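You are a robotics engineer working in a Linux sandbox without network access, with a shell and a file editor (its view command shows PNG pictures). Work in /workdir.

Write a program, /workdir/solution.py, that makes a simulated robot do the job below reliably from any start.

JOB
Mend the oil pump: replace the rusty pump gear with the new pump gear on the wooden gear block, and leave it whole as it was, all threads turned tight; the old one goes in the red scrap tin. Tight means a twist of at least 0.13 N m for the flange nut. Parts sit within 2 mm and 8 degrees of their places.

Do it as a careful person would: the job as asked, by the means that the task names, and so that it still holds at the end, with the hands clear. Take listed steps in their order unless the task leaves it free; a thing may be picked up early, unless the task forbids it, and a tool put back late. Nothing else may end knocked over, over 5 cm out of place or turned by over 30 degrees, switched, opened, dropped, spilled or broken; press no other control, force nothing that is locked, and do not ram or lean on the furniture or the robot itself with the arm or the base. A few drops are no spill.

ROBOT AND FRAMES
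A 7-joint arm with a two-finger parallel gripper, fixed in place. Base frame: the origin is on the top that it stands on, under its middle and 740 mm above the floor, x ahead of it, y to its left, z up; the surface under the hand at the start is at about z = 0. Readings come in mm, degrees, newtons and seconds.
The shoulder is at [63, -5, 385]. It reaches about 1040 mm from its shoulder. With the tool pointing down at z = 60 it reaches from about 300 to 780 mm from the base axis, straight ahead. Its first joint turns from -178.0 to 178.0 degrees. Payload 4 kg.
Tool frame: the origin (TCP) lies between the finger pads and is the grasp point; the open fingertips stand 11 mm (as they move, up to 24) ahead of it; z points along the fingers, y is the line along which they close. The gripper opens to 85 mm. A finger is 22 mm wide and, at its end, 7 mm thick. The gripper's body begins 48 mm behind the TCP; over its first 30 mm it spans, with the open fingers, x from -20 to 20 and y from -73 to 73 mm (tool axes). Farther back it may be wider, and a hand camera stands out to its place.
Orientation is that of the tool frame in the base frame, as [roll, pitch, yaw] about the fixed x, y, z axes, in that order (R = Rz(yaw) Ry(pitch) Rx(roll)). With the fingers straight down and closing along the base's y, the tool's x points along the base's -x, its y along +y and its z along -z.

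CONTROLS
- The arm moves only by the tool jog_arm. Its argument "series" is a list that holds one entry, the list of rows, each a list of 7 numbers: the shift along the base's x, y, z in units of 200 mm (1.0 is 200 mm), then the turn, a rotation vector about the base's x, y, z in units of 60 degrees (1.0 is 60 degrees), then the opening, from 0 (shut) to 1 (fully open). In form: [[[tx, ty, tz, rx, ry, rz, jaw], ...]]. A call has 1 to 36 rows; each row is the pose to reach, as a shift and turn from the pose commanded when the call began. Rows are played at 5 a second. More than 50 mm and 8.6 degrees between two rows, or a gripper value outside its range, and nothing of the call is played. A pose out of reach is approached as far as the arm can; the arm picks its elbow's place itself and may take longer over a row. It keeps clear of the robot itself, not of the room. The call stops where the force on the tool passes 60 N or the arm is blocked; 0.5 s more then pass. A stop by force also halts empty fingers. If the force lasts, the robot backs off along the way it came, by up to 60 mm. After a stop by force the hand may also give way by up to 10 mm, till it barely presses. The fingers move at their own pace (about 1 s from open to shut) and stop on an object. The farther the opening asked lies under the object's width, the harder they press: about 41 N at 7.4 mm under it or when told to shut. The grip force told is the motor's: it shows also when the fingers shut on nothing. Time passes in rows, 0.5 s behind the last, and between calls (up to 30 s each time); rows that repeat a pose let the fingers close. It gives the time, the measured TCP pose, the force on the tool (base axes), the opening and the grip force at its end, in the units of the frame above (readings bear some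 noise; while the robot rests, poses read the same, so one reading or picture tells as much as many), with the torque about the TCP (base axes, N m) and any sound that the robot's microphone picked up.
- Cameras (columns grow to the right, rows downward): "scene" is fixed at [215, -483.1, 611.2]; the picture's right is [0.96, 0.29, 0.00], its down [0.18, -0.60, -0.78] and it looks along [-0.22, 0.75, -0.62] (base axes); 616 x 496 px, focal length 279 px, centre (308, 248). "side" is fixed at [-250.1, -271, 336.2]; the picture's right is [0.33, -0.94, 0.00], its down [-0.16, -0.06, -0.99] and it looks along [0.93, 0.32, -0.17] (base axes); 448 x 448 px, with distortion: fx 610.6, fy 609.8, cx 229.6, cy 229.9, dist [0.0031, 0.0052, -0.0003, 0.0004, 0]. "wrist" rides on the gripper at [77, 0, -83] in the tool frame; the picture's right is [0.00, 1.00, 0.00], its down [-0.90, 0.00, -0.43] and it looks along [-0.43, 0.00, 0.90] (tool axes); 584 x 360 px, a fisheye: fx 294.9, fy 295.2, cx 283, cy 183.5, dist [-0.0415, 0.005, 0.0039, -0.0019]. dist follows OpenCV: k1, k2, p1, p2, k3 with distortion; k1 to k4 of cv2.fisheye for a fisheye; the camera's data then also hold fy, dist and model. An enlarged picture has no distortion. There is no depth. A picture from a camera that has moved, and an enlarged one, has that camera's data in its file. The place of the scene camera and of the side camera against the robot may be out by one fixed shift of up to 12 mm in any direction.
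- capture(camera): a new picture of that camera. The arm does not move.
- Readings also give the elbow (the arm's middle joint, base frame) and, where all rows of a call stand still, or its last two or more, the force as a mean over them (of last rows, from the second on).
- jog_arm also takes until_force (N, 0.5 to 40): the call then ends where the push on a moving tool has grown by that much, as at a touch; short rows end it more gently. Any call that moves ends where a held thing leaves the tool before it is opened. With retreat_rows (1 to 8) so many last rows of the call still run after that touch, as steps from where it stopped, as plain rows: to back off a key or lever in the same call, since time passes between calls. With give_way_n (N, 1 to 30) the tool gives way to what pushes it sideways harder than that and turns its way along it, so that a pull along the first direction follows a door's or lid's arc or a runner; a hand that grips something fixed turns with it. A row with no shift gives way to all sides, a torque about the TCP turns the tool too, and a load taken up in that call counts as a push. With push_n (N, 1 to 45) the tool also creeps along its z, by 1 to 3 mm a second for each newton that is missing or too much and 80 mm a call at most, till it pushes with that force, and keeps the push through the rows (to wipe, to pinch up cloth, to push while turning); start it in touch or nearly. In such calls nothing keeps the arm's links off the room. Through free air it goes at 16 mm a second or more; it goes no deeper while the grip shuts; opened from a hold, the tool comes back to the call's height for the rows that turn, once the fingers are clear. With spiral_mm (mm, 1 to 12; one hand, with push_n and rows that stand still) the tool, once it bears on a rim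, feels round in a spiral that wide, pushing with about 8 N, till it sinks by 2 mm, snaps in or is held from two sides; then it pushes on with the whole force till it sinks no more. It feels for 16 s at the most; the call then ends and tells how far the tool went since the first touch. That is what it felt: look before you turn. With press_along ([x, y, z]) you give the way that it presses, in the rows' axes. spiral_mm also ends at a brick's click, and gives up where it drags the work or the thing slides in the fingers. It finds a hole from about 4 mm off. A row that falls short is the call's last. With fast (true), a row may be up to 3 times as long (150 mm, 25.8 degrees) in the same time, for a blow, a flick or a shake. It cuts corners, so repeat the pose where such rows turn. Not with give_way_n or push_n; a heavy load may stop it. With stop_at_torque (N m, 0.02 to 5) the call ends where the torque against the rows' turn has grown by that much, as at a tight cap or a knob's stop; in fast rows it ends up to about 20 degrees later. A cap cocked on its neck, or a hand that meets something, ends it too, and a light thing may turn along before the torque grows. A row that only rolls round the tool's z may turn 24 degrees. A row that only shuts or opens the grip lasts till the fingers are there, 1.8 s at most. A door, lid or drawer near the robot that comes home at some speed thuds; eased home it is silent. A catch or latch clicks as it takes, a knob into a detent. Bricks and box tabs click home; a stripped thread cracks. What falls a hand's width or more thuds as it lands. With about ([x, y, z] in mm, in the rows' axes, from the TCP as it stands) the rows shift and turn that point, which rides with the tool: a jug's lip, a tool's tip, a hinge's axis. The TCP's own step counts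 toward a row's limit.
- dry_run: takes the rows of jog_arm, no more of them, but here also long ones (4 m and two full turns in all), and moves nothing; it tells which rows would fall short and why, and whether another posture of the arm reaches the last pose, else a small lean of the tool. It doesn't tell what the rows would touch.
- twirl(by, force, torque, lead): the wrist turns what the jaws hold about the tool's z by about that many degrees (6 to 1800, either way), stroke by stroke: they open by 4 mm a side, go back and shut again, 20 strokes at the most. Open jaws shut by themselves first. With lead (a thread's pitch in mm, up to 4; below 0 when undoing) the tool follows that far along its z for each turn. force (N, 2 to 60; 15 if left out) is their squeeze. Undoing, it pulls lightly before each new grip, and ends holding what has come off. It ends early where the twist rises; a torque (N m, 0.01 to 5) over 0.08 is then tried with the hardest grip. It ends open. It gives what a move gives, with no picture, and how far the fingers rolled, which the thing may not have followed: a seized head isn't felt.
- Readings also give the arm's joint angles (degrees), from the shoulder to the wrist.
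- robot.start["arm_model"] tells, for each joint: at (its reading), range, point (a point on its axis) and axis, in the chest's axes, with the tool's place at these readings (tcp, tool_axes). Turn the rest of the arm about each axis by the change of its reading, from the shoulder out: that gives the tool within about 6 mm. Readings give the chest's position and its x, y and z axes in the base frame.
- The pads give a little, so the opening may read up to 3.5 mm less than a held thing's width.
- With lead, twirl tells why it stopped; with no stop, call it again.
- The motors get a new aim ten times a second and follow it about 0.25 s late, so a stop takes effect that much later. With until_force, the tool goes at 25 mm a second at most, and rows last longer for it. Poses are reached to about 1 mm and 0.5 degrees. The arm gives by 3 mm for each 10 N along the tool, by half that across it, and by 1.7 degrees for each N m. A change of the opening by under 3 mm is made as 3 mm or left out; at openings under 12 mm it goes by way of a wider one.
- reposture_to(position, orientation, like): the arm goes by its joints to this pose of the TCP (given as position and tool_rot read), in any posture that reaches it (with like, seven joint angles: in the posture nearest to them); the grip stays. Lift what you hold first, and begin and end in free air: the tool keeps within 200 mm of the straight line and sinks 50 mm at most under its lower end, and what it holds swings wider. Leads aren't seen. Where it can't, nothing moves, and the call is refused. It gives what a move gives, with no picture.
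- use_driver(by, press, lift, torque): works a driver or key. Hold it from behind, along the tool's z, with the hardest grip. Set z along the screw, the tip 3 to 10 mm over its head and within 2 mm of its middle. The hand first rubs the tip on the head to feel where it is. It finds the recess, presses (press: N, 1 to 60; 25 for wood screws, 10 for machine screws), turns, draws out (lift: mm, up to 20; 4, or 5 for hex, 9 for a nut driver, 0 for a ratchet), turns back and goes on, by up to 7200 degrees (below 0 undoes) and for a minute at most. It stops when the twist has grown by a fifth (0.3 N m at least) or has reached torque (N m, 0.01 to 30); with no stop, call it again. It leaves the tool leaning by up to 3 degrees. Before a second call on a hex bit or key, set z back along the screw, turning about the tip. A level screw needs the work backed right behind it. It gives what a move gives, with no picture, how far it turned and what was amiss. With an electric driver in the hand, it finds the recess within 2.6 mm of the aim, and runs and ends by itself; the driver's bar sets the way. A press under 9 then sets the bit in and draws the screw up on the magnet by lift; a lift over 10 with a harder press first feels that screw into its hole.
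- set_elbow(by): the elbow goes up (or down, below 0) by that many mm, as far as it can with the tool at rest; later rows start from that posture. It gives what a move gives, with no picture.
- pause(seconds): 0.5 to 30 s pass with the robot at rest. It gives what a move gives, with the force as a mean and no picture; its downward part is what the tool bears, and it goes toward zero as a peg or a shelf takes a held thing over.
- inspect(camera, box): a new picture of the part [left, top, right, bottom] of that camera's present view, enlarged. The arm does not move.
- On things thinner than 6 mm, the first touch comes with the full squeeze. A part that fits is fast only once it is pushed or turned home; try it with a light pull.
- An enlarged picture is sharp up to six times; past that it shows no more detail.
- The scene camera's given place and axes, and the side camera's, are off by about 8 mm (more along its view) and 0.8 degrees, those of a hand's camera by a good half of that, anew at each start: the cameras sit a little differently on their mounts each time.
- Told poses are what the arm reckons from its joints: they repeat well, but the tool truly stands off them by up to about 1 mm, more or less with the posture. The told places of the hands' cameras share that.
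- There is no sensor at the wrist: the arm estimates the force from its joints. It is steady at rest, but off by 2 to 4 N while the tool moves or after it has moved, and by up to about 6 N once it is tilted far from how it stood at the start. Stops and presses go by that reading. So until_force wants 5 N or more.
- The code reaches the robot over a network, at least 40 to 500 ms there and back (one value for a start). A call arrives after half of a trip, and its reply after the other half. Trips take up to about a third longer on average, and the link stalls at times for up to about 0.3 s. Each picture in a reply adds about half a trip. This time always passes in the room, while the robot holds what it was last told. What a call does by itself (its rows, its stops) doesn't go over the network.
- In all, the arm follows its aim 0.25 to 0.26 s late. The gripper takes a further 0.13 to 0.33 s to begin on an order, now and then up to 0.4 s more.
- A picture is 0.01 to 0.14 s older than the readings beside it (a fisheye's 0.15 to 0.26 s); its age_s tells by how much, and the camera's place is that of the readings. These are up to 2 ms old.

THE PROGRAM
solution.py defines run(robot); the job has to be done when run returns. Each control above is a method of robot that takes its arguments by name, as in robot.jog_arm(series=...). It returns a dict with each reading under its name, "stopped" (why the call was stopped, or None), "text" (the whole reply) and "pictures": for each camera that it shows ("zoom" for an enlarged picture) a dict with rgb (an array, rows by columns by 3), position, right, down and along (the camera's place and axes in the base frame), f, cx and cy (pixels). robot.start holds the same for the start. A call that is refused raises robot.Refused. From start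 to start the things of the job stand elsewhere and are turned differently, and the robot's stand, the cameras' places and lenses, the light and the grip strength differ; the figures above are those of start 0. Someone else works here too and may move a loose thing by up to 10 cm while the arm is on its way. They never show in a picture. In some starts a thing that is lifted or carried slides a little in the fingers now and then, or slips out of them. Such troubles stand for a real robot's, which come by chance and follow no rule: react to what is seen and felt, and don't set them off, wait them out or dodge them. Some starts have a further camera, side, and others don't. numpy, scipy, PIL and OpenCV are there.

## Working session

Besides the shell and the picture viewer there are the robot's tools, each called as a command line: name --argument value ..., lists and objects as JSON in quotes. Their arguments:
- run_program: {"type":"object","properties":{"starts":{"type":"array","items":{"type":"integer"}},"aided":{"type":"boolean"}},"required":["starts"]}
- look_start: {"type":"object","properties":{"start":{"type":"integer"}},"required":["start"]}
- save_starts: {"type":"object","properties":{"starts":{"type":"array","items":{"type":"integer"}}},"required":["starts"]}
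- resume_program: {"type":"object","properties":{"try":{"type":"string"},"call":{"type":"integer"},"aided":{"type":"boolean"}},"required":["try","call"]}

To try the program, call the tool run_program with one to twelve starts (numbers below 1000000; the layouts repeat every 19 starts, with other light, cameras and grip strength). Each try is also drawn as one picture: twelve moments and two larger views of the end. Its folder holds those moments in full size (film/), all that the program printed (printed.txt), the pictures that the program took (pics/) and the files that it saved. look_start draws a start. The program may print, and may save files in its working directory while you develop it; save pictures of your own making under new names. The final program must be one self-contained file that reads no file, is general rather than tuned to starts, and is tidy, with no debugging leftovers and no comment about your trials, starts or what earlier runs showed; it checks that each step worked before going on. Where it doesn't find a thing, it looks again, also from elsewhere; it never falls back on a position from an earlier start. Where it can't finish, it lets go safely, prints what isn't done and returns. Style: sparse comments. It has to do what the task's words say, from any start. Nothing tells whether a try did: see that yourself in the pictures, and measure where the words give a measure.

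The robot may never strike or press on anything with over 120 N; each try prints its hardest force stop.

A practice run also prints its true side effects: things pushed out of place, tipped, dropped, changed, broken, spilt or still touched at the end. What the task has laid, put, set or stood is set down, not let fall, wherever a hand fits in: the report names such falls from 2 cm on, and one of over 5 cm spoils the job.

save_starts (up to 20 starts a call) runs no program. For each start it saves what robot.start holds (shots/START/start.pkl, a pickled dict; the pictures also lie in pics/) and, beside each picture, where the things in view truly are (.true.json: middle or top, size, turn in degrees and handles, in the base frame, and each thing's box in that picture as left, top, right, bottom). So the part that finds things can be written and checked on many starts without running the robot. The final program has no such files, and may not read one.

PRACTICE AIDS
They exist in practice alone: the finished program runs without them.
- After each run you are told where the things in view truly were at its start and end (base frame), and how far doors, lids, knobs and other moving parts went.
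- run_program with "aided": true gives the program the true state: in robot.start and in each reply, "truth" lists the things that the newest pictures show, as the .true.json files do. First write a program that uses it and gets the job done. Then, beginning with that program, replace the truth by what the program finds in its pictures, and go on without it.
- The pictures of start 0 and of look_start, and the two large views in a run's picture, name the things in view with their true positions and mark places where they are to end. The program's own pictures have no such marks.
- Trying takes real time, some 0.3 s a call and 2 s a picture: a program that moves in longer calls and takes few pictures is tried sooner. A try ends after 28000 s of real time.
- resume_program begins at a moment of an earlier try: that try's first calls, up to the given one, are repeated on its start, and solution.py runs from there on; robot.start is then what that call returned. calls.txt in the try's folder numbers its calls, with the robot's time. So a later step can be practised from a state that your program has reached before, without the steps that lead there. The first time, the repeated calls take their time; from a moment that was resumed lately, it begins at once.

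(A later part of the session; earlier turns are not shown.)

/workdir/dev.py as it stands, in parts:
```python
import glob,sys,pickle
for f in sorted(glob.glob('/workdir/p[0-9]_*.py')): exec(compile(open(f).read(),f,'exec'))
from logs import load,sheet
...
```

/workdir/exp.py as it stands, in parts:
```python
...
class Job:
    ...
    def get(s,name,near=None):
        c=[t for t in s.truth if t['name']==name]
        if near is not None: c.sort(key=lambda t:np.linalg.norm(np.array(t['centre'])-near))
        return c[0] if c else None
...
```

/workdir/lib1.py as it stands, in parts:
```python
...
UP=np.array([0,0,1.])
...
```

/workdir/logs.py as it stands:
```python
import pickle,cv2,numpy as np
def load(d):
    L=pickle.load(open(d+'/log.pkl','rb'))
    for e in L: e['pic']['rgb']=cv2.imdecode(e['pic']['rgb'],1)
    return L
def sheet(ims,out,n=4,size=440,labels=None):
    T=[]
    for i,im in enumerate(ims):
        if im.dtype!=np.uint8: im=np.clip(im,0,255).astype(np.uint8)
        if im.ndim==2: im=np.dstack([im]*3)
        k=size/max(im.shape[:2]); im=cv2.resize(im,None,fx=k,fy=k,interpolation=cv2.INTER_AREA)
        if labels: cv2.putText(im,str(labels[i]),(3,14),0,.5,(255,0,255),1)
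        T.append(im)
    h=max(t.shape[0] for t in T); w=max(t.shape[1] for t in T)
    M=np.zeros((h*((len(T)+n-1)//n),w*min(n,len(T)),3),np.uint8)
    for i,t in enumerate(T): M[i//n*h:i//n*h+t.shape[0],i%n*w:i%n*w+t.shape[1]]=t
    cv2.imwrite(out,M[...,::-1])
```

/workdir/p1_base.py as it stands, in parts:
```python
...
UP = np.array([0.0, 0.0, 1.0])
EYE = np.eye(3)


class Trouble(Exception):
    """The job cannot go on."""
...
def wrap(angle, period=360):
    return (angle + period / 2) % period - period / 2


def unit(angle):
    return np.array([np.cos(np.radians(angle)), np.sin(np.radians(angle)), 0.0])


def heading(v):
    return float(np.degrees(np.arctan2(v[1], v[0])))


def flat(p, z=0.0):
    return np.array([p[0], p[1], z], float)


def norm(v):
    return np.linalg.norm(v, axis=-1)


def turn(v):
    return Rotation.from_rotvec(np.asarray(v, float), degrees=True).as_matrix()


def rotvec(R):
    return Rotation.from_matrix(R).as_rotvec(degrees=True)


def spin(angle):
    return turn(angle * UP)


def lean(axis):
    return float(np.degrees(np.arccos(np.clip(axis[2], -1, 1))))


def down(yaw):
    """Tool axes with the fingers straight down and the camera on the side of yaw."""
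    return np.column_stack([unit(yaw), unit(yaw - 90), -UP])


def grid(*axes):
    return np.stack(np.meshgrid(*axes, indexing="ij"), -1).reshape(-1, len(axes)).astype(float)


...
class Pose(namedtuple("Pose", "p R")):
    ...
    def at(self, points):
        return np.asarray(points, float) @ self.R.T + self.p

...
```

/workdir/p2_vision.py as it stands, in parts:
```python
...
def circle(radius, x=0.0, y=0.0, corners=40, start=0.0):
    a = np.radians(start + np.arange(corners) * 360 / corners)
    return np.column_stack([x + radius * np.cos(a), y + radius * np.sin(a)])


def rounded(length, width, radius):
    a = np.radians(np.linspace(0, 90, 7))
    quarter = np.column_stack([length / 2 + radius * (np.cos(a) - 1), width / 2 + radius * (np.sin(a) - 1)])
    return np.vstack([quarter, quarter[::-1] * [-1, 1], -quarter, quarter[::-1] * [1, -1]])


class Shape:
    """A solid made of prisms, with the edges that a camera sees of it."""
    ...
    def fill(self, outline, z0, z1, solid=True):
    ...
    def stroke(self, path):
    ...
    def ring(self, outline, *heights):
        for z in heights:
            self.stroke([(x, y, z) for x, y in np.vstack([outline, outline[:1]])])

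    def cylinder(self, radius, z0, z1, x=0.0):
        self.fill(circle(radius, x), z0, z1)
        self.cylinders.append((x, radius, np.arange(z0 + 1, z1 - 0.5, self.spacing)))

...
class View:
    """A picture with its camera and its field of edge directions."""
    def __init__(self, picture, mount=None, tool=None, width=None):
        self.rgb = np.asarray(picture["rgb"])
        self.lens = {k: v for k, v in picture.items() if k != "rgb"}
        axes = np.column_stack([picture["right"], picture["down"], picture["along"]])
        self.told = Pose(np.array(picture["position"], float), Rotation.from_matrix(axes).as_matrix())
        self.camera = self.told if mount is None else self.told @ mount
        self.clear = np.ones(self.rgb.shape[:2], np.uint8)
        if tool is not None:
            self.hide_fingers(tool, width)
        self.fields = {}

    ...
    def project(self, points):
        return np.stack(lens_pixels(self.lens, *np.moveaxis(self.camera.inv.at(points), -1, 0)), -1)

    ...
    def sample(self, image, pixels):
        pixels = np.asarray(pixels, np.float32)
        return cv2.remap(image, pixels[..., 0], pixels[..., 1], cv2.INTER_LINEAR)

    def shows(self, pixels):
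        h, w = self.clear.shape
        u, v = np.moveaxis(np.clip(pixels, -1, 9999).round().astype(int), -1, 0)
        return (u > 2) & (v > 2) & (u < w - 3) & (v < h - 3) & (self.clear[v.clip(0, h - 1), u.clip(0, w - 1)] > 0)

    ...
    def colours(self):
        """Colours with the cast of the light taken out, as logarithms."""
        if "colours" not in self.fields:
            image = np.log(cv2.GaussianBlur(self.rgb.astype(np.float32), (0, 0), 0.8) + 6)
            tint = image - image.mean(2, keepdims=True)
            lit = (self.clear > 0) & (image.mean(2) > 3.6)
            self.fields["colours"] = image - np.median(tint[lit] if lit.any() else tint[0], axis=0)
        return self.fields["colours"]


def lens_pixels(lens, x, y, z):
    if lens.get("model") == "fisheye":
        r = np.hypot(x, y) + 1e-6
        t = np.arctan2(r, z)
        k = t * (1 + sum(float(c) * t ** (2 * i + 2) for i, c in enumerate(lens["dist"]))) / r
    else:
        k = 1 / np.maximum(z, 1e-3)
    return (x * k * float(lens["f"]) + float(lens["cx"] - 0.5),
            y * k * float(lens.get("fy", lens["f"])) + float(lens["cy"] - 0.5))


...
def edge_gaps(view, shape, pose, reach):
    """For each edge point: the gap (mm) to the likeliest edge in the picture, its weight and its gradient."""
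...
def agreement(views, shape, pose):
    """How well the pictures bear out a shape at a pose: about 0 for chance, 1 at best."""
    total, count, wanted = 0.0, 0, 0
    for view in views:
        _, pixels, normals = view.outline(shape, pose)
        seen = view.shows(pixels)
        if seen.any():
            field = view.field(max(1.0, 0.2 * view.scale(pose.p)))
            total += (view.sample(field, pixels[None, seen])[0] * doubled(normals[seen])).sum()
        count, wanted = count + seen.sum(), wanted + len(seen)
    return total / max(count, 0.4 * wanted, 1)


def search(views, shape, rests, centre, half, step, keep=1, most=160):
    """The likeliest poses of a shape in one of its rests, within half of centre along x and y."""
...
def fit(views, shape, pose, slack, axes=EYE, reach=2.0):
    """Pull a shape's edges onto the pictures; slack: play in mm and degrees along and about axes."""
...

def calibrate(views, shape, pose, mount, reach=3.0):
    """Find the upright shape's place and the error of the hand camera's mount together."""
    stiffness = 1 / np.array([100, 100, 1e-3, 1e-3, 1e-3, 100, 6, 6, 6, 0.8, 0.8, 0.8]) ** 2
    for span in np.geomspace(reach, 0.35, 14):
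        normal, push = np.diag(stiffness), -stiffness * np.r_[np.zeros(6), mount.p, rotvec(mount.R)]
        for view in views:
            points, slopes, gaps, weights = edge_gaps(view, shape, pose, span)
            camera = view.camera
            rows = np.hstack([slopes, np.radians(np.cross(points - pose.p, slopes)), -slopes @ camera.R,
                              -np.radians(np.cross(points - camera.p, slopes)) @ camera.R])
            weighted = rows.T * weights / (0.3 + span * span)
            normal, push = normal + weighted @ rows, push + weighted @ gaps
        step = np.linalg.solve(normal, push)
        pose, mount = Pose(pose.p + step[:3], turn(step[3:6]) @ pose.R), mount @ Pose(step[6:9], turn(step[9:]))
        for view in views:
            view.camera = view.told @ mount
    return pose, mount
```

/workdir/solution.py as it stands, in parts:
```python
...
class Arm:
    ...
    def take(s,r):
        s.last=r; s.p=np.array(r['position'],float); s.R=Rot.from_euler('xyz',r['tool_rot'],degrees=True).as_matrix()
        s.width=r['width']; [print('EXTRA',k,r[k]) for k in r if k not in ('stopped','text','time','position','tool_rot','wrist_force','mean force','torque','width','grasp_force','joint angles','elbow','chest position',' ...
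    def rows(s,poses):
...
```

View /workdir/v/a.png

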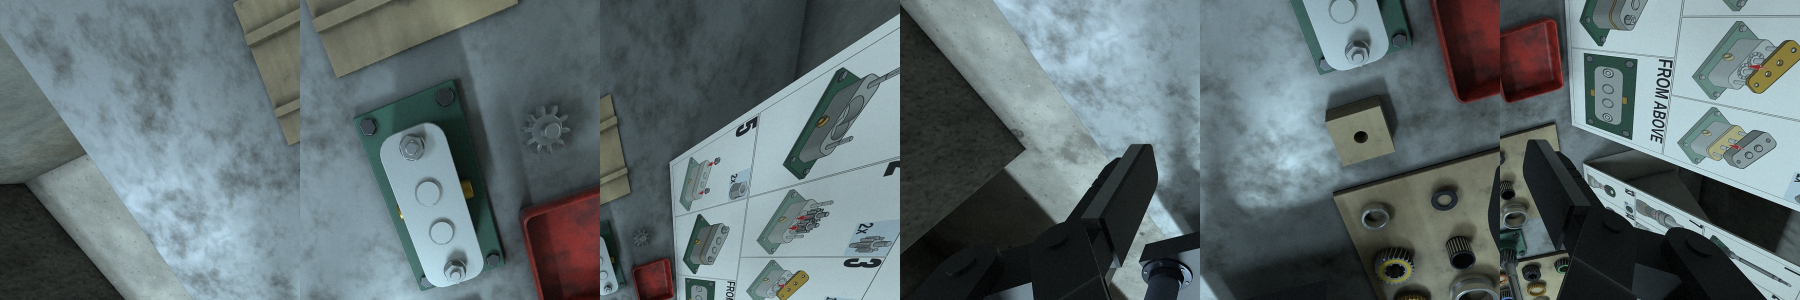

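```bash
cd /workdir && cat > p3_parts.py <<'E'
# ---------------------------------------------------------------- the pump and its parts

STUD_X, GEAR_X = 56.0, 18.0
GEAR_Z, PLATE_Z, COVER_Z, NUT_Z, STUD_TOP = 42.0, 54.5, 57.0, 76.0, 92.0
PITCH = 1.5
LID = rounded(140, 55.8, 16.3)


def base_shape():
    shape = Shape((96, 51), 0, STUD_TOP, 2.5)
    shape.fill(rounded(190, 100, 1), 0, 10)
    shape.ring(rounded(190, 100, 1), 10)
    shape.fill(rounded(140, 50.8, 17), 10, 52)
    shape.ring(rounded(140, 50.8, 17), 10.1)
    for x in (-STUD_X, STUD_X):
        shape.fill(circle(5, x), 52, STUD_TOP)
        shape.ring(circle(3.8, x), STUD_TOP)
    return shape


def add_cover(shape, z):
    shape.fill(LID, z, z + 19)
    shape.ring(LID, z + 19)
    for x in (-GEAR_X, GEAR_X):
        shape.fill(circle(10, x), z + 19, z + 23)
        shape.ring(circle(10, x), z + 23)
        shape.ring(circle(11.4, x), z + 19)
    return shape


def whole_pump_shape():
    shape = add_cover(base_shape(), COVER_Z)
    shape.fill(LID, 52, COVER_Z)
    for x in (-STUD_X, STUD_X):
        shape.fill(circle(10, x), NUT_Z, NUT_Z + 12)
    return shape


def open_pump_shape():
    shape = base_shape()
    shape.ring(rounded(140, 50.8, 17), 52)
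    for side in (-1, 1):
        shape.stroke([side * (21.7 * unit(a) + (GEAR_X, 0, 0)) + 52 * UP for a in range(-140, 141, 10)])
    return shape


def cover_shape():
    shape = add_cover(Shape((71, 29), 0, 23, 2.5), 0)
    for x in (-STUD_X, STUD_X):
        shape.ring(circle(5.8, x), 19)
    return shape


def plate_shape():
    shape = Shape((71, 29), -2.5, 2.5, 2.5)
    shape.fill(LID, -2.5, 2.5)
    shape.ring(LID, -2.5, 2.5)
    for x, radius in ((-STUD_X, 5.9), (-GEAR_X, 7.5), (GEAR_X, 7.5), (STUD_X, 5.9)):
        shape.fill(circle(radius, x), -2.5, 2.5, solid=False)
        shape.ring(circle(radius, x), -2.5, 2.5)
    return shape


def nut_shape():
    shape, hexagon = Shape((11, 11), 0, 12, 1.0), circle(9.55, corners=6)
    shape.fill(circle(10.4), 0, 2)
    shape.ring(circle(10.4), 0)
    shape.fill(hexagon, 2, 12)
    shape.ring(hexagon, 12)
    for x, y in hexagon:
        shape.stroke([(x, y, 3), (x, y, 12)])
    shape.fill(circle(5), 0, 12, solid=False)
    shape.ring(circle(5), 0, 12)
    return shape


def gear_shape():
    flank = np.array([(12.3, 1.2, 0), (16.5, 1.2, 0), (20.9, 0.2, 0)])
    tooth = np.vstack([flank * (1, -1, 1), flank[::-1], 12.3 * unit(18)])
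    teeth = np.vstack([tooth @ spin(a).T for a in range(0, 360, 36)])[:, :2]
    shape = Shape((21, 21), -28, 28, 1.5)
    shape.fill(teeth, -10, 10)
    shape.ring(teeth, -10, 10)
    for a in range(0, 360, 36):
        shape.stroke([20.9 * unit(a) + z * UP for z in (-10, 10)])
    shape.cylinder(6.5, -27.5, -10)
    shape.cylinder(6.5, 10, 27.5)
    shape.ring(circle(5.5), -28, 28)
    shape.ring(circle(6.5), -10, 10)
    return shape


def tin_shape():
    shape = Shape((61, 51), 0, 35, 3.0)
    shape.ring(rounded(120, 100, 10), 34)
    shape.ring(rounded(114, 94, 7), 35)
    return shape


def resting(shape, tilt, yaw, roll=0):
    """The pose in which a shape, tipped by tilt towards yaw, touches the table."""
    R = spin(yaw) @ turn((0, tilt, 0)) @ spin(roll)
    return Pose(-(shape.hull @ R[2]).min() * UP, R)
E
cat > t8.py <<'E'
from dev import *
import json,time
S=whole_pump_shape()
def greenish(view,points):
    px=view.project(points); r,g,b=np.moveaxis(view.sample(view.colours(),px[None])[0],-1,0)
    return (g-r>0.25)&(g>b)&view.shows(px)
def pump_candidates(views):
    cells=grid(np.arange(-800,801,10),np.arange(-800,801,10),[10]); cells=cells[np.abs(norm(cells-(60,0,10))-500)<330]
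    rim=np.c_[rounded(178,88,25),np.full(28,10)]
    rests=[Pose(np.zeros(3),spin(a)) for a in range(0,180,6)]
    out=[]
    for v in views:
        g=cells[greenish(v,cells)]
        tiles=np.unique(np.round(g[:,:2]/120),axis=0)*120
        for t in tiles:
            s,p=search([v],S,rests,t,84,4,most=100)[0]
            out.append((s,p,greenish(v,p.at(np.c_[circle(1)[:,:2]*(86,44),np.full(40,10)])).mean()))
    return out,len(tiles)
for s in range(19):
    st=pickle.load(open(f'shots/{s}/start.pkl','rb'))
    T={}
    for f in glob.glob(f'shots/{s}/pics/*.true.json'):
        d=json.load(open(f)); d=d if isinstance(d,list) else d.get('things',d)
        for t in d: T[t['name']]=t
    C=flat(T['pump cover']['centre']); tool=Pose(np.array(st['position']),Rotation.from_euler('xyz',st['tool_rot'],degrees=True).as_matrix())
    txt=''
    t0=time.time()
    for cam in('scene','wrist'):
        v=View(st['pictures'][cam],None,tool if cam=='wrist' else None,85)
        c,n=pump_candidates([v]); c.sort(key=lambda x:-x[0])
        good=[(round(float(a),2),round(float(g),2)) for a,p,g in c if norm(p.p-C)<45][:1]; bad=[(round(float(a),2),round(float(g),2)) for a,p,g in c if norm(p.p-C)>=45][:2]
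        txt+=f' {cam} n{n} good {good} bad {bad}'
    print(s,(tool.p-C).round(),txt,round(time.time()-t0,1))
E
python t8.py
```

```text
0 [-23. 168. 372.]  scene n14 good [(0.38, 0.62)] bad [(0.3, 0.0), (0.27, 0.0)] wrist n10 good [(0.51, 0.6)] bad [(0.31, 0.15), (0.3, 0.15)] 5.1
1 [  49. -284.  280.]  scene n8 good [(0.57, 0.53)] bad [(0.41, 0.17), (0.38, 0.17)] wrist n10 good [(0.38, 0.62)] bad [(0.27, 0.05), (0.25, 0.03)] 4.1
2 [-126. -133.  339.]  scene n4 good [(0.4, 0.42)] bad [(0.33, 0.15), (0.28, 0.15)] wrist n7 good [(0.44, 0.6)] bad [(0.32, 0.12), (0.31, 0.25)] 2.5
3 [340. -32. 379.]  scene n12 good [(0.5, 0.6)] bad [(0.28, 0.03), (0.28, 0.15)] wrist n0 good [] bad [] 2.5
4 [ 109. -137.  330.]  scene n11 good [(0.58, 0.62)] bad [(0.32, 0.07), (0.3, 0.15)] wrist n10 good [(0.36, 0.65)] bad [(0.28, 0.07), (0.28, 0.07)] 4.8
5 [  -4. -253.  336.]  scene n4 good [(0.43, 0.6)] bad [] wrist n9 good [(0.48, 0.53)] bad [(0.37, 0.07), (0.33, 0.12)] 3.3
6 [-244.  248.  301.]  scene n6 good [(0.29, 0.42)] bad [(0.23, 0.0), (0.19, 0.0)] wrist n4 good [] bad [(0.24, 0.0), (0.23, 0.0)] 2.5
7 [-162. -134.  314.]  scene n8 good [(0.55, 0.55)] bad [(0.35, 0.3), (0.33, 0.05)] wrist n11 good [(0.35, 0.62)] bad [(0.33, 0.07), (0.27, 0.25)] 4.8
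8 [105.  54. 342.]  scene n5 good [] bad [(0.51, 0.03), (0.49, 0.03)] wrist n5 good [(0.49, 0.42)] bad [(0.35, 0.1), (0.33, 0.1)] 2.9
9 [-115.  260.  299.]  scene n5 good [(0.43, 0.6)] bad [(0.51, 0.03), (0.51, 0.0)] wrist n5 good [(0.4, 0.5)] bad [(0.4, 0.05), (0.39, 0.4)] 2.8
10 [272.  -3. 310.]  scene n9 good [(0.56, 0.53)] bad [(0.36, 0.1), (0.36, 0.1)] wrist n1 good [] bad [(0.21, 0.28)] 2.2
11 [-160.  256.  354.]  scene n6 good [(0.51, 0.5)] bad [(0.32, 0.05), (0.28, 0.0)] wrist n7 good [(0.43, 0.17)] bad [(0.25, 0.0), (0.23, 0.0)] 3.4
12 [-177.  164.  366.]  scene n6 good [(0.41, 0.68)] bad [(0.41, 0.0), (0.38, 0.07)] wrist n7 good [(0.4, 0.15)] bad [(0.28, 0.05), (0.27, 0.03)] 3.2
13 [-173. -201.  355.]  scene n9 good [(0.54, 0.53)] bad [(0.36, 0.2), (0.34, 0.2)] wrist n13 good [(0.41, 0.6)] bad [(0.44, 0.07), (0.43, 0.07)] 5.8
14 [-382. -148.  350.]  scene n10 good [(0.43, 0.57)] bad [(0.33, 0.05), (0.31, 0.0)] wrist n8 good [(0.33, 0.57)] bad [(0.34, 0.1), (0.32, 0.03)] 4.7
15 [ 285. -346.  332.]  scene n3 good [(0.37, 0.38)] bad [(0.38, 0.4), (0.19, 0.07)] wrist n6 good [] bad [(0.27, 0.0), (0.25, 0.0)] 2.7
16 [-450.  118.  354.]  scene n7 good [(0.38, 0.45)] bad [(0.28, 0.0), (0.21, 0.0)] wrist n6 good [(0.33, 0.62)] bad [(0.27, 0.2), (0.27, 0.25)] 3.2
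17 [  9. 120. 356.]  scene n10 good [(0.43, 0.68)] bad [(0.54, 0.05), (0.53, 0.05)] wrist n5 good [(0.54, 0.38)] bad [(0.33, 0.15), (0.33, 0.15)] 3.4
18 [249. -30. 354.]  scene n11 good [(0.44, 0.65)] bad [(0.45, 0.03), (0.4, 0.03)] wrist n6 good [] bad [(0.26, 0.17), (0.25, 0.05)] 3.9
```

```bash
cd /workdir && python - <<'E'
import pickle
st=pickle.load(open('shots/3/start.pkl','rb'))
print({k:(v if k not in('pictures','text') else '..') for k,v in st.items() if k!='arm_model'})
m=st['arm_model']; print(str(m)[:900])
for s in range(19):
    st=pickle.load(open(f'shots/{s}/start.pkl','rb')); m=st['arm_model']
    j=m['joints'] if 'joints' in m else None
    print(s,st['chest position'],j and j[0]['point'],st['tool_rot'],st['joint angles'],st['width'])
E
grep -h -i -m3 'short' runs/00*/printed.txt runs/00*/trace.txt | cut -c1-400 | sort -u | head -6
```

```text
{'stopped': None, 'text': '..', 'time': 0.0, 'position': [432.4, 329.5, 378.9], 'tool_rot': [179.9, 0.0, -179.9], 'wrist_force': [0.0, 0.0, 0.0], 'torque': [0.0, 0.0, 0.0], 'width': 85.2, 'grasp_force': 0.0, 'joint angles': [38.6, 27.1, -4.4, 76.0, 2.0, 76.9, 137.1], 'elbow': [212.9, 114.9, 760.0], 'chest position': [0.0, -0.1, 384.8], 'chest axes': [[1.0, 0.0002, 0.0], [-0.0002, 1.0, 0.0], [0.0, 0.0, 1.0]], 'pictures': '..'}
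{'at': [38.58, 27.14, -4.41, 76.02, 1.99, 76.87, 137.1], 'range': [[-175.0, 175.0], [-126.0, 126.0], [-175.0, 175.0], [2.0, 145.0], [-175.0, 175.0], [-117.0, 117.0], [-175.0, 175.0]], 'point': [[60.0, 0.0, -128.3], [63.4, -4.2, 0.0], [142.3, 50.7, 187.3], [213.0, 115.2, 374.7], [357.3, 258.3, 327.8], [432.6, 328.8, 303.8], [432.5, 329.1, 136.3]], 'axis': [[0.0, 0.0, 1.0], [-0.6236, 0.7817, 0.0], [-0.3565, -0.2844, -0.8899], [-0.6753, 0.7367, 0.0351], [-0.7126, -0.664, 0.2263], [-0.6815, 0.7318, 0.0012], [0.0002, -0.0014, 1.0]], 'slides': [False, False, False, False, False, False, False], 'tcp': [432.4, 329.3, -5.7], 'tool_axes': [[-1.0, -0.0012, 0.0002], [-0.0012, 1.0, 0.0014], [-0.0002, 0.0014, -1.0]]}
0 [-0.0, 0.1, 384.8] None [180.0, 0.1, 179.9] [31.9, 27.3, -9.1, 77.5, 4.3, 75.4, 138.9] 85.3
1 [-0.2, -0.1, 384.7] None [-180.0, 0.0, -180.0] [49.8, 22.8, -8.8, 103.3, 4.2, 54.2, 119.5] 85.1
2 [0.0, 0.0, 384.9] None [-180.0, 0.0, 180.0] [-13.1, 31.2, -49.7, 89.2, 24.7, 71.2, 139.4] 85.2
3 [0.0, -0.1, 384.8] None [179.9, 0.0, -179.9] [38.6, 27.1, -4.4, 76.0, 2.0, 76.9, 137.1] 85.2
4 [-0.2, 0.2, 384.8] None [-180.0, 0.0, -180.0] [49.5, 28.1, -6.2, 84.1, 3.2, 68.0, 123.8] 85.0
5 [0.0, 0.0, 384.8] None [180.0, 0.1, -180.0] [25.1, 33.0, 51.1, 85.8, -26.2, 73.8, -151.2] 85.1
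6 [-0.1, 0.1, 384.8] None [179.9, 0.0, -180.0] [58.1, 32.8, -6.3, 81.6, 3.7, 65.7, 115.1] 85.1
7 [0.0, 0.0, 384.9] None [-180.0, 0.0, -179.9] [84.4, 30.0, -5.3, 83.9, 2.9, 66.3, 89.9] 85.1
8 [0.1, 0.1, 384.7] None [179.9, -0.1, 179.8] [30.6, 25.5, -12.1, 86.4, 5.5, 68.7, 136.3] 85.3
9 [0.1, -0.1, 384.8] None [-180.0, 0.0, 180.0] [-34.3, 40.2, -62.4, 92.5, 37.4, 70.6, 144.5] 85.1
10 [0.1, -0.0, 384.8] None [179.9, 0.0, -180.0] [44.2, 27.0, -7.8, 89.9, 3.9, 63.3, 127.1] 85.3
11 [-0.2, 0.1, 384.8] None [180.0, 0.0, 179.9] [78.9, 22.0, -6.6, 89.1, 2.6, 69.1, 94.0] 85.2
12 [0.0, -0.1, 384.8] None [-180.0, 0.0, 179.9] [74.0, 16.6, -5.5, 94.5, 1.7, 69.0, 100.1] 85.3
13 [-0.0, 0.0, 384.9] None [-180.0, -0.1, -180.0] [84.8, 19.3, -5.5, 92.8, 1.9, 67.9, 89.3] 85.1
14 [0.1, -0.2, 384.8] None [-180.0, 0.1, 179.9] [-61.0, 19.5, 4.7, 93.4, -1.8, 67.1, -114.0] 85.1
15 [-0.1, -0.1, 384.8] None [-180.0, 0.0, -180.0] [-1.4, 34.8, -39.3, 80.2, 22.3, 72.8, 140.6] 85.2
16 [0.1, 0.1, 384.9] None [-180.0, 0.0, -180.0] [70.6, 16.7, -5.8, 96.8, 1.8, 66.6, 103.2] 85.1
17 [0.0, -0.1, 384.8] None [-180.0, 0.0, 180.0] [54.6, 18.3, -5.2, 94.1, 1.7, 67.7, 119.8] 85.1
18 [-0.0, 0.2, 384.6] None [-180.0, 0.0, -180.0] [-8.4, 34.3, -47.7, 80.5, 25.4, 76.3, 139.8] 85.2
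105 [(180, 'would fall short: row 1 (row 1: joint 4 at its end (1 is at '), (200, 'would fall short: row 1 (row 1: joint 4 at its end (1 is at '), (220, 'would fall short: row 1 (row 1: joint 4 at its end (1 is at '), (240, 'every row is in reach'), (260, 'every row is in reach'), (660, 'every row is in reach'), (680, 'every row is in reach'), (700, 'every row is in reach'), (720, 'every row is in
25 [(180, 'would fall short: row 1 (row 1: joint 4 at its end (1 is at '), (200, 'would fall short: row 1 (row 1: joint 4 at its end (1 is at '), (220, 'would fall short: row 1 (row 1: joint 4 at its end (1 is at '), (240, 'every row is in reach'), (260, 'every row is in reach'), (660, 'every row is in reach'), (680, 'every row is in reach'), (700, 'every row is in reach'), (720, 'every row is in 
60 [(180, 'would fall short: row 1 (row 1: joint 4 at its end (1 is at '), (200, 'would fall short: row 1 (row 1: joint 4 at its end (1 is at '), (220, 'would fall short: row 1 (row 1: joint 4 at its end (1 is at '), (240, 'every row is in reach'), (260, 'every row is in reach'), (660, 'every row is in reach'), (680, 'every row is in reach'), (700, 'every row is in reach'), (720, 'every row is in 
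```

```bash
cd /workdir && cat > p4_arm.py <<'E'
# ---------------------------------------------------------------- arm and hand camera

class Slipped(Exception):
    """The held part has left the fingers."""


def tilt_and_yaw(R):
    axis = np.cross(-UP, R[:, 2])
    tilt = axis / max(norm(axis), 1e-9) * lean(-R[:, 2])
    return tilt, heading((turn(-tilt) @ R)[:, 0])


def between(start, goal, step=38.0):
    shift, rotation = goal.p - start.p, rotvec(goal.R @ start.R.T)
    count = int(np.ceil(max(1, norm(shift) / step, norm(rotation) / 8)))
    return [Pose(start.p + shift * t, turn(rotation * t) @ start.R) for t in np.arange(1, count + 1) / count]


class Arm:
    """Turns absolute poses into the robot's rows, which count from the commanded pose (aim)."""

    def __init__(self, robot):
        self.robot = robot
        self.hub = flat(robot.start["arm_model"]["point"][0])
        self.held_width = None
        self.read(robot.start, reset=True)
        self.jaw = OPEN

    def read(self, reply, reset=False):
        self.reply, self.width = reply, reply["width"]
        self.pose = Pose(np.array(reply["position"], float),
                         Rotation.from_euler("xyz", reply["tool_rot"], degrees=True).as_matrix())
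        if reset:
            self.aim = self.pose
        if self.held_width and ("left the tool" in (reply["stopped"] or "") or self.width < 0.6 * self.held_width):
            self.held_width = None
            raise Slipped
        return reply

    def rows(self, poses, jaws):
        return [[[float(v) for v in (*(pose.p - self.aim.p) / 200, *rotvec(pose.R @ self.aim.R.T) / 60, jaw / OPEN)]
                 for pose, jaw in zip(poses, jaws)]]

    def play(self, poses, jaw=None, **guards):
        """Run through poses; False if the call was stopped on the way."""
        jaws = np.broadcast_to(self.jaw if jaw is None else jaw, len(poses))
        for i in range(0, len(poses), 36):
            reply = self.robot.jog_arm(series=self.rows(poses[i:i + 36], jaws[i:i + 36]), **guards)
            self.aim, self.jaw = poses[i:i + 36][-1], jaws[i:i + 36][-1]
            if self.read(reply, reset=bool(reply["stopped"]))["stopped"]:
                return False
        return True

    def fly(self, poses, jaw=None):
        """Run through poses in free air, and keep the aim in step with the readings."""
        if not self.play(poses, jaw) or norm(self.pose.p - self.aim.p) > 5:
            self.aim = self.pose
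            raise Trouble("the arm did not get where it was sent")
        self.aim = Pose(self.aim.p + 0.3 * (self.pose.p - self.aim.p),
                        turn(0.3 * rotvec(self.pose.R @ self.aim.R.T)) @ self.aim.R)

    def feel(self, goal, force=7):
        """Go straight to goal; False if something was touched first."""
        return self.play(between(self.aim, goal, 15), until_force=force)

    def grip(self, width):
        self.held_width = None
        self.play([self.aim], width)

    def bearing(self, point):
        return heading(point - self.hub)

    def radius(self, point):
        return norm(flat(point) - self.hub)

    def within_reach(self, point, far):
        return self.hub + np.clip(self.radius(point), 260, far) * unit(self.bearing(point)) + point[2] * UP

    def roll(self, pose):
        """About where the last joint stands at a pose."""
        return wrap(tilt_and_yaw(pose.R)[1] - self.bearing(pose.p))

    def reaches(self, *poses):
        return "would fall short" not in self.robot.dry_run(series=self.rows(poses, [self.jaw] * len(poses)))

    def arc(self, start, goal):
        """Poses round the arm's foot that never wind the wrist past its stop."""
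        joint = self.reply["joint angles"][6]
        ends = np.array([[self.bearing(pose.p), self.radius(pose.p), pose.p[2], self.roll(pose), *tilt_and_yaw(pose.R)[0]]
                         for pose in (start, goal)])
        ends[0, 3] = joint + wrap(ends[0, 3] - joint)
        span = ends[1] - ends[0]
        length = norm([np.radians(span[0]) * ends[:, 1].max(), span[1], span[2]])
        count = int(np.ceil(max(1, length / 38, (abs(span[0] + span[3]) + norm(span[4:])) / 8)))
        return [Pose(self.hub + radius * unit(bearing) + z * UP, turn(tilt) @ down(bearing + roll))
                for bearing, radius, z, roll, *tilt in np.linspace(*ends, count + 1)[1:]]

    def travel(self, goal, level, jaw=None):
        """Up to level, across, and down to goal."""
        start, end = (Pose(flat(pose.p, max(level, pose.p[2])), pose.R) for pose in (self.aim, goal))
        rise = between(self.aim, start) if start.p[2] > self.aim.p[2] + 0.5 else []
        path = rise + self.arc(start, end) + (between(end, goal) if end.p[2] > goal.p[2] else [])
        self.fly(path, [self.jaw] * len(rise) + [self.jaw if jaw is None else jaw] * (len(path) - len(rise)))


class Eye:
    """The hand camera, hung on the tool pose that the arm tells."""

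    def __init__(self, arm):
        self.arm = arm
        self.wide = View(arm.robot.start["pictures"]["wrist"])
        self.seat = arm.pose.inv @ self.wide.camera
        self.mount = Pose(self.wide.camera.R.T @ (self.wide.camera.p - arm.pose.p), EYE)

    def view(self, reply, name):
        self.arm.read(reply)
        return View(reply["pictures"][name], self.mount, self.arm.pose, self.arm.width)

    def capture(self):
        return self.view(self.arm.robot.capture(camera="wrist"), "wrist")

    def zoom(self, centre, half):
        size = np.array(self.wide.rgb.shape[1::-1])
        low = np.clip(centre - half, 0, np.maximum(size - 2 * half, 0))
        box = [int(v) for v in (*low, *np.minimum(low + 2 * half, size))]
        return self.view(self.arm.robot.inspect(camera="wrist", box=box), "zoom")

    def look(self, point, radius):
        """An enlarged view of a ball of that radius."""
        self.wide.camera = Pose(self.arm.pose.p, self.arm.pose.R @ self.seat.R) @ self.mount
        half = self.wide.lens["f"] * np.arctan(radius / norm(point - self.wide.camera.p))
        return self.zoom(self.wide.project(point), max(half, 49))

    def tiles(self):
        size = np.array(self.wide.rgb.shape[1::-1])
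        return [self.zoom(size / 2 + shift, 100) for shift in grid((-92, 92), (-80, 80))]
E
python - <<'E'
s=open('/workdir/p2_vision.py').read()
s=s.replace('''        self.told = Pose(np.array(picture["position"], float), Rotation.from_matrix(axes).as_matrix())
''','''        self.told = Pose(np.array(picture["position"], float) if tool is None else tool.p,
                         Rotation.from_matrix(axes).as_matrix())
''')
a=s.index('def calibrate')
s=s[:a]+'''def calibrate(views, shape, pose, mount):
    """Find an upright shape's place and the hand camera's mount together."""
    nominal = mount
    rests = [Pose(z * UP, spin(pose.yaw + a)) for a in (-2, 0, 2) for z in range(-20, 21, 4)]
    seen = np.concatenate([search([view], shape, rests, pose.p, 24, 1.5, most=100)[0][1].p for view in views])
    rows = np.vstack([np.c_[EYE[:, :2], -view.camera.R] for view in views])
    weights = np.ones(len(seen))
    for _ in range(6):
        solution = np.linalg.lstsq(rows * weights[:, None], seen * weights, rcond=None)[0]
        weights = np.repeat(1 / (2 + norm((seen - rows @ solution).reshape(-1, 3))), 3)
    pose, mount = Pose(flat(solution), pose.R), mount @ Pose(solution[2:], EYE)
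    stiffness = 1 / np.array([100, 100, 1e-3, 0.1, 0.1, 100, 6, 6, 6, 0.6, 0.6, 0.6]) ** 2
    for span in np.geomspace(3, 0.35, 14):
        error = nominal.inv @ mount
        normal, push = np.diag(stiffness), -stiffness * np.r_[np.zeros(6), error.p, rotvec(error.R)]
        for view in views:
            camera = view.camera = view.told @ mount
            points, slopes, gaps, weights = edge_gaps(view, shape, pose, span)
            rows = np.hstack([slopes, np.radians(np.cross(points - pose.p, slopes)), -slopes @ camera.R,
                              -np.radians(np.cross(points - camera.p, slopes)) @ camera.R])
            weighted = rows.T * weights / (0.3 + span * span)
            normal, push = normal + weighted @ rows, push + weighted @ gaps
        step = np.linalg.solve(normal, push)
        pose, mount = Pose(pose.p + step[:3], spin(step[5]) @ pose.R), mount @ Pose(step[6:9], turn(step[9:]))
    for view in views:
        view.camera = view.told @ mount
    return pose, mount
'''
s=s.replace("[100, 100, 1e-3, 0.1, 0.1, 100,","[100, 100, 1e-3, 1e-3, 1e-3, 100,")
s=s.replace('''def lens_pixels''','''    def tinted(self, points, test):
        """Which points show a colour that passes a test of its red, green and blue logarithms."""
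        pixels = self.project(points)
        return test(*np.moveaxis(self.sample(self.colours(), pixels), -1, 0)) & self.shows(pixels)


def green(r, g, b):
    return (g - r > 0.25) & (g > b)


def red(r, g, b):
    return (r - g > 0.7) & (g - b < 0.25)


def lens_pixels''').replace('''        return self.fields["colours"]


    def tinted''','''        return self.fields["colours"]

    def tinted''')
s=s.replace('''        pixels = np.asarray(pixels, np.float32)
        return cv2.remap(image, pixels[..., 0], pixels[..., 1], cv2.INTER_LINEAR)''','''        table = np.atleast_2d(pixels).astype(np.float32)
        values = cv2.remap(image, table.reshape(-1, *table.shape[-2:]), None, cv2.INTER_LINEAR)
        return values.reshape(pixels.shape[:-1] + image.shape[2:])''')
s=s.replace("(view.sample(field, pixels[None, seen])[0] *","(view.sample(field, pixels[seen]) *")
open('/workdir/p2_vision.py','w').write(s)
s=open('/workdir/p1_base.py').read()
s=s.replace("EYE = np.eye(3)\n","EYE = np.eye(3)\nOPEN = 85.0\n")
open('/workdir/p1_base.py','w').write(s)
E
cat > p6_job.py <<'E'
# ---------------------------------------------------------------- the job

HIGH, LOW = 330.0, 128.0


class Job:
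    def __init__(self, robot):
        self.arm = Arm(robot)
        self.eye = Eye(self.arm)
        self.whole = whole_pump_shape()

    def hover(self, point, z, roll=0.0):
        """Bring the open, empty hand over a point, or as near as it reaches."""
        place = self.arm.within_reach(flat(point, z), 650 if z > 250 else 700)
        self.arm.travel(Pose(place, down(self.arm.bearing(place) + roll)), min(z, HIGH), OPEN)

    def survey(self, point, z):
        views = []
        for roll in (-60, 0, 60) if self.arm.roll(self.arm.aim) < 0 else (60, 0, -60):
            self.hover(point, z, roll)
            views.append(self.eye.tiles())
        return views

    def pump_guesses(self, view):
        """Where a picture shows something like the pump on its green base, with a rating."""
        cells = grid(np.arange(-800, 801, 10), np.arange(-800, 801, 10), [10]).reshape(161, 161, 3)
        cells = cells[view.tinted(cells, green) & (np.abs(self.arm.radius(cells) - 500) < 330)]
        rests = [Pose(np.zeros(3), spin(yaw)) for yaw in range(0, 180, 6)]
        rim = np.c_[circle(1) * (86, 44), np.full(40, 10)]
        guesses = []
        for centre in np.unique(np.round(cells[:, :2] / 120), axis=0) * 120:
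            for score, pose in search([view], self.whole, rests, centre, 84, 4, most=100):
                guesses.append((score + 0.5 * view.tinted(pose.at(rim), green).mean(), pose))
        return guesses

    def find_pump(self):
        arm, pictures = self.arm, self.arm.robot.start["pictures"]
        guesses = self.pump_guesses(View(pictures["scene"])) + self.pump_guesses(self.eye.capture())
        lookouts = [arm.hub + 480 * unit(wrap(arm.bearing(arm.pose.p) + swing)) for swing in (0, 45, -45, 90, -90)]
        rests = [Pose(np.zeros(3), spin(yaw)) for yaw in range(0, 180, 4)]
        for _ in range(12):
            score, guess = max(guesses, key=lambda item: item[0], default=(0, None))
            if score > 0.45:
                guesses = [item for item in guesses if norm(item[1].p - guess.p) > 60]
                self.hover(guess.p, HIGH)
                view = self.eye.look(guess.p + 40 * UP, 170)
                pose = search([view], self.whole, rests, guess.p, 70, 2.5)[0][1]
                pose = fit([view], self.whole, pose, (10, 10, 10, 1, 1, 5), reach=3)
                if agreement([view], self.whole, pose) > 0.45:
                    return Pose(flat(pose.p), spin(pose.yaw))
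            elif lookouts:
                self.hover(lookouts.pop(0), HIGH)
                guesses += self.pump_guesses(self.eye.capture())
        raise Trouble("the pump was not found")

    def take_bearings(self):
        """Measure the pump and the camera's mount, and map the table."""
        pump = self.find_pump()
        tiles = self.survey(pump.p, HIGH)
        views = [self.eye.look(pump.p + 40 * UP, 125)]
        side = 1 if self.arm.roll(self.arm.aim) > 0 else -1
        for x, z, roll in ((0, 180, 100), (45, 135, 50), (0, 150, 0), (-45, 135, -50), (0, 180, -100)):
            self.hover(pump.at((x, 0, 0)), z, side * roll)
            views.append(self.eye.look(pump.p + 55 * UP, 115))
        self.pump, self.eye.mount = calibrate(views, self.whole, pump, self.eye.mount)
        if agreement(views, self.whole, self.pump) < 0.5:
            raise Trouble("the pump could not be measured")
        for view in itertools.chain(*tiles):
            view.camera = view.told @ self.eye.mount
        self.tiles, self.views = tiles, views


def run(robot):
    Job(robot).take_bearings()
E
sed -i 's/        return norm(flat(point) - self.hub)/        return norm(point[..., :2] - self.hub[:2])/' p4_arm.py
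cat > shim.py <<'E'


# ======== development shim
import pickle as _pk, sys as _sys, time as _time, traceback as _tb
def _fmt(x):
    if isinstance(x,Pose):
        if x.R[2,2]<-0.3 and abs(x.p[2])<1000 and not getattr(x,'part',0): t,y=tilt_and_yaw(x.R); return 'T(%.1f %.1f %.1f y%.0f l%.0f)'%(*x.p,y,norm(t))
        return 'P(%.1f %.1f %.1f y%.1f l%.0f)'%(*x.p,x.yaw,lean(x.axis))
    if isinstance(x,(float,np.floating)): return '%.2f'%x
    if isinstance(x,np.ndarray): return str(x.round(1).tolist()) if x.size<5 else 'arr'
    if isinstance(x,(list,tuple)): return '['+' '.join(map(_fmt,x))+']' if len(x)<5 else 'list%d'%len(x)
    if hasattr(x,'name'): return x.name
    return str(x) if isinstance(x,(int,str,bool,np.bool_,np.integer,type(None))) else type(x).__name__
class _Log:
    def __init__(s,robot): s.r=robot; s.start=robot.start; s.Refused=robot.Refused; s.L=[s.pack('start',{},robot.start)]; s.t=0; s.truth=robot.start.get('truth')
    def pack(s,name,kw,r):
        r=dict(r)
        if r.get('pictures'): r['pictures']={k:dict(v,rgb=cv2.imencode('.png',v['rgb'])[1]) for k,v in r['pictures'].items()}
        return (name,kw,r,[f.name for f in _tb.extract_stack()[:-2] if f.name[0] not in '_<'][-6:])
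    def __getattr__(s,name):
        def _f(**kw):
            r=getattr(s.r,name)(**kw); s.L.append(s.pack(name,kw,r)); s.t=r.get('time',s.t)
            if r.get('stopped') or r.get('heard') or name=='twirl' or 'spiral_mm' in kw:
                _say('  !',name,str(r.get('stopped'))[:70].split(';')[0],r.get('heard') or '',r.get('position'),'w',r.get('width'),'F',r.get('wrist_force'),[(k,v) for k,v in r.items() if k not in _STD])
            return r
        return _f
_STD=('stopped','text','time','position','tool_rot','wrist_force','mean force','torque','width','grasp_force','joint angles','elbow','chest position','chest axes','truth','pictures','heard')
_depth=[0]; _out=[None]; _robot=[None]
def _say(*a): print('%d %.0f'%(len(_robot[0].L)-1,_robot[0].t),' '*_depth[0]+' '.join(x if isinstance(x,str) else _fmt(x) if not isinstance(x,list) else str(x) for x in a),file=_out[0],flush=True)
def _wrap(owner,name,enter):
    f=owner[name] if isinstance(owner,dict) else getattr(owner,name); k=0 if isinstance(owner,dict) else 1
    def _g(*a,**kw):
        args=' '.join(_fmt(x) for x in a[k:]) if k else ''
        if enter: _say(name,args)
        _depth[0]+=1; t=_time.process_time()
        try: r=f(*a,**kw)
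        except Exception as e: _depth[0]-=1; _say(name,'raised',repr(e)); raise
        _depth[0]-=1; t=_time.process_time()-t
        if not enter or r is not None: _say(name,'' if enter else args,'->',_fmt(r),'cpu%.0f'%t if t>3 else '')
        return r
    if isinstance(owner,dict): owner[name]=_g
    else: setattr(owner,name,_g)
exec(TRACED)
_run=run
def run(robot,out='trace.txt'):
    _out[0]=open(out,'w') if out else _sys.stdout; log=_robot[0]=_Log(robot)
    try: _run(log)
    except Exception: _tb.print_exc(file=_out[0]); raise
    finally:
        if out: _pk.dump(log.L,open('log.pkl','wb')); _out[0].flush()
E
cat > traced.py <<'E'
for n in ('calibrate','agreement'): _wrap(globals(),n,False)
for n in ('find_pump','take_bearings','survey'): _wrap(Job,n,True)
E
cat > build.py <<'E'
import glob,sys
src='\n\n\n'.join(open(f).read().strip('\n') for f in sorted(glob.glob('/workdir/p[0-9]_*.py')))+'\n'
if 'final' not in sys.argv: src+=open('/workdir/shim.py').read().replace('exec(TRACED)',open('/workdir/traced.py').read())
compile(src,'solution.py','exec'); open('/workdir/solution.py','w').write(src); print(len(src.splitlines()),'lines')
E
python build.py
```

```text
751 lines
```

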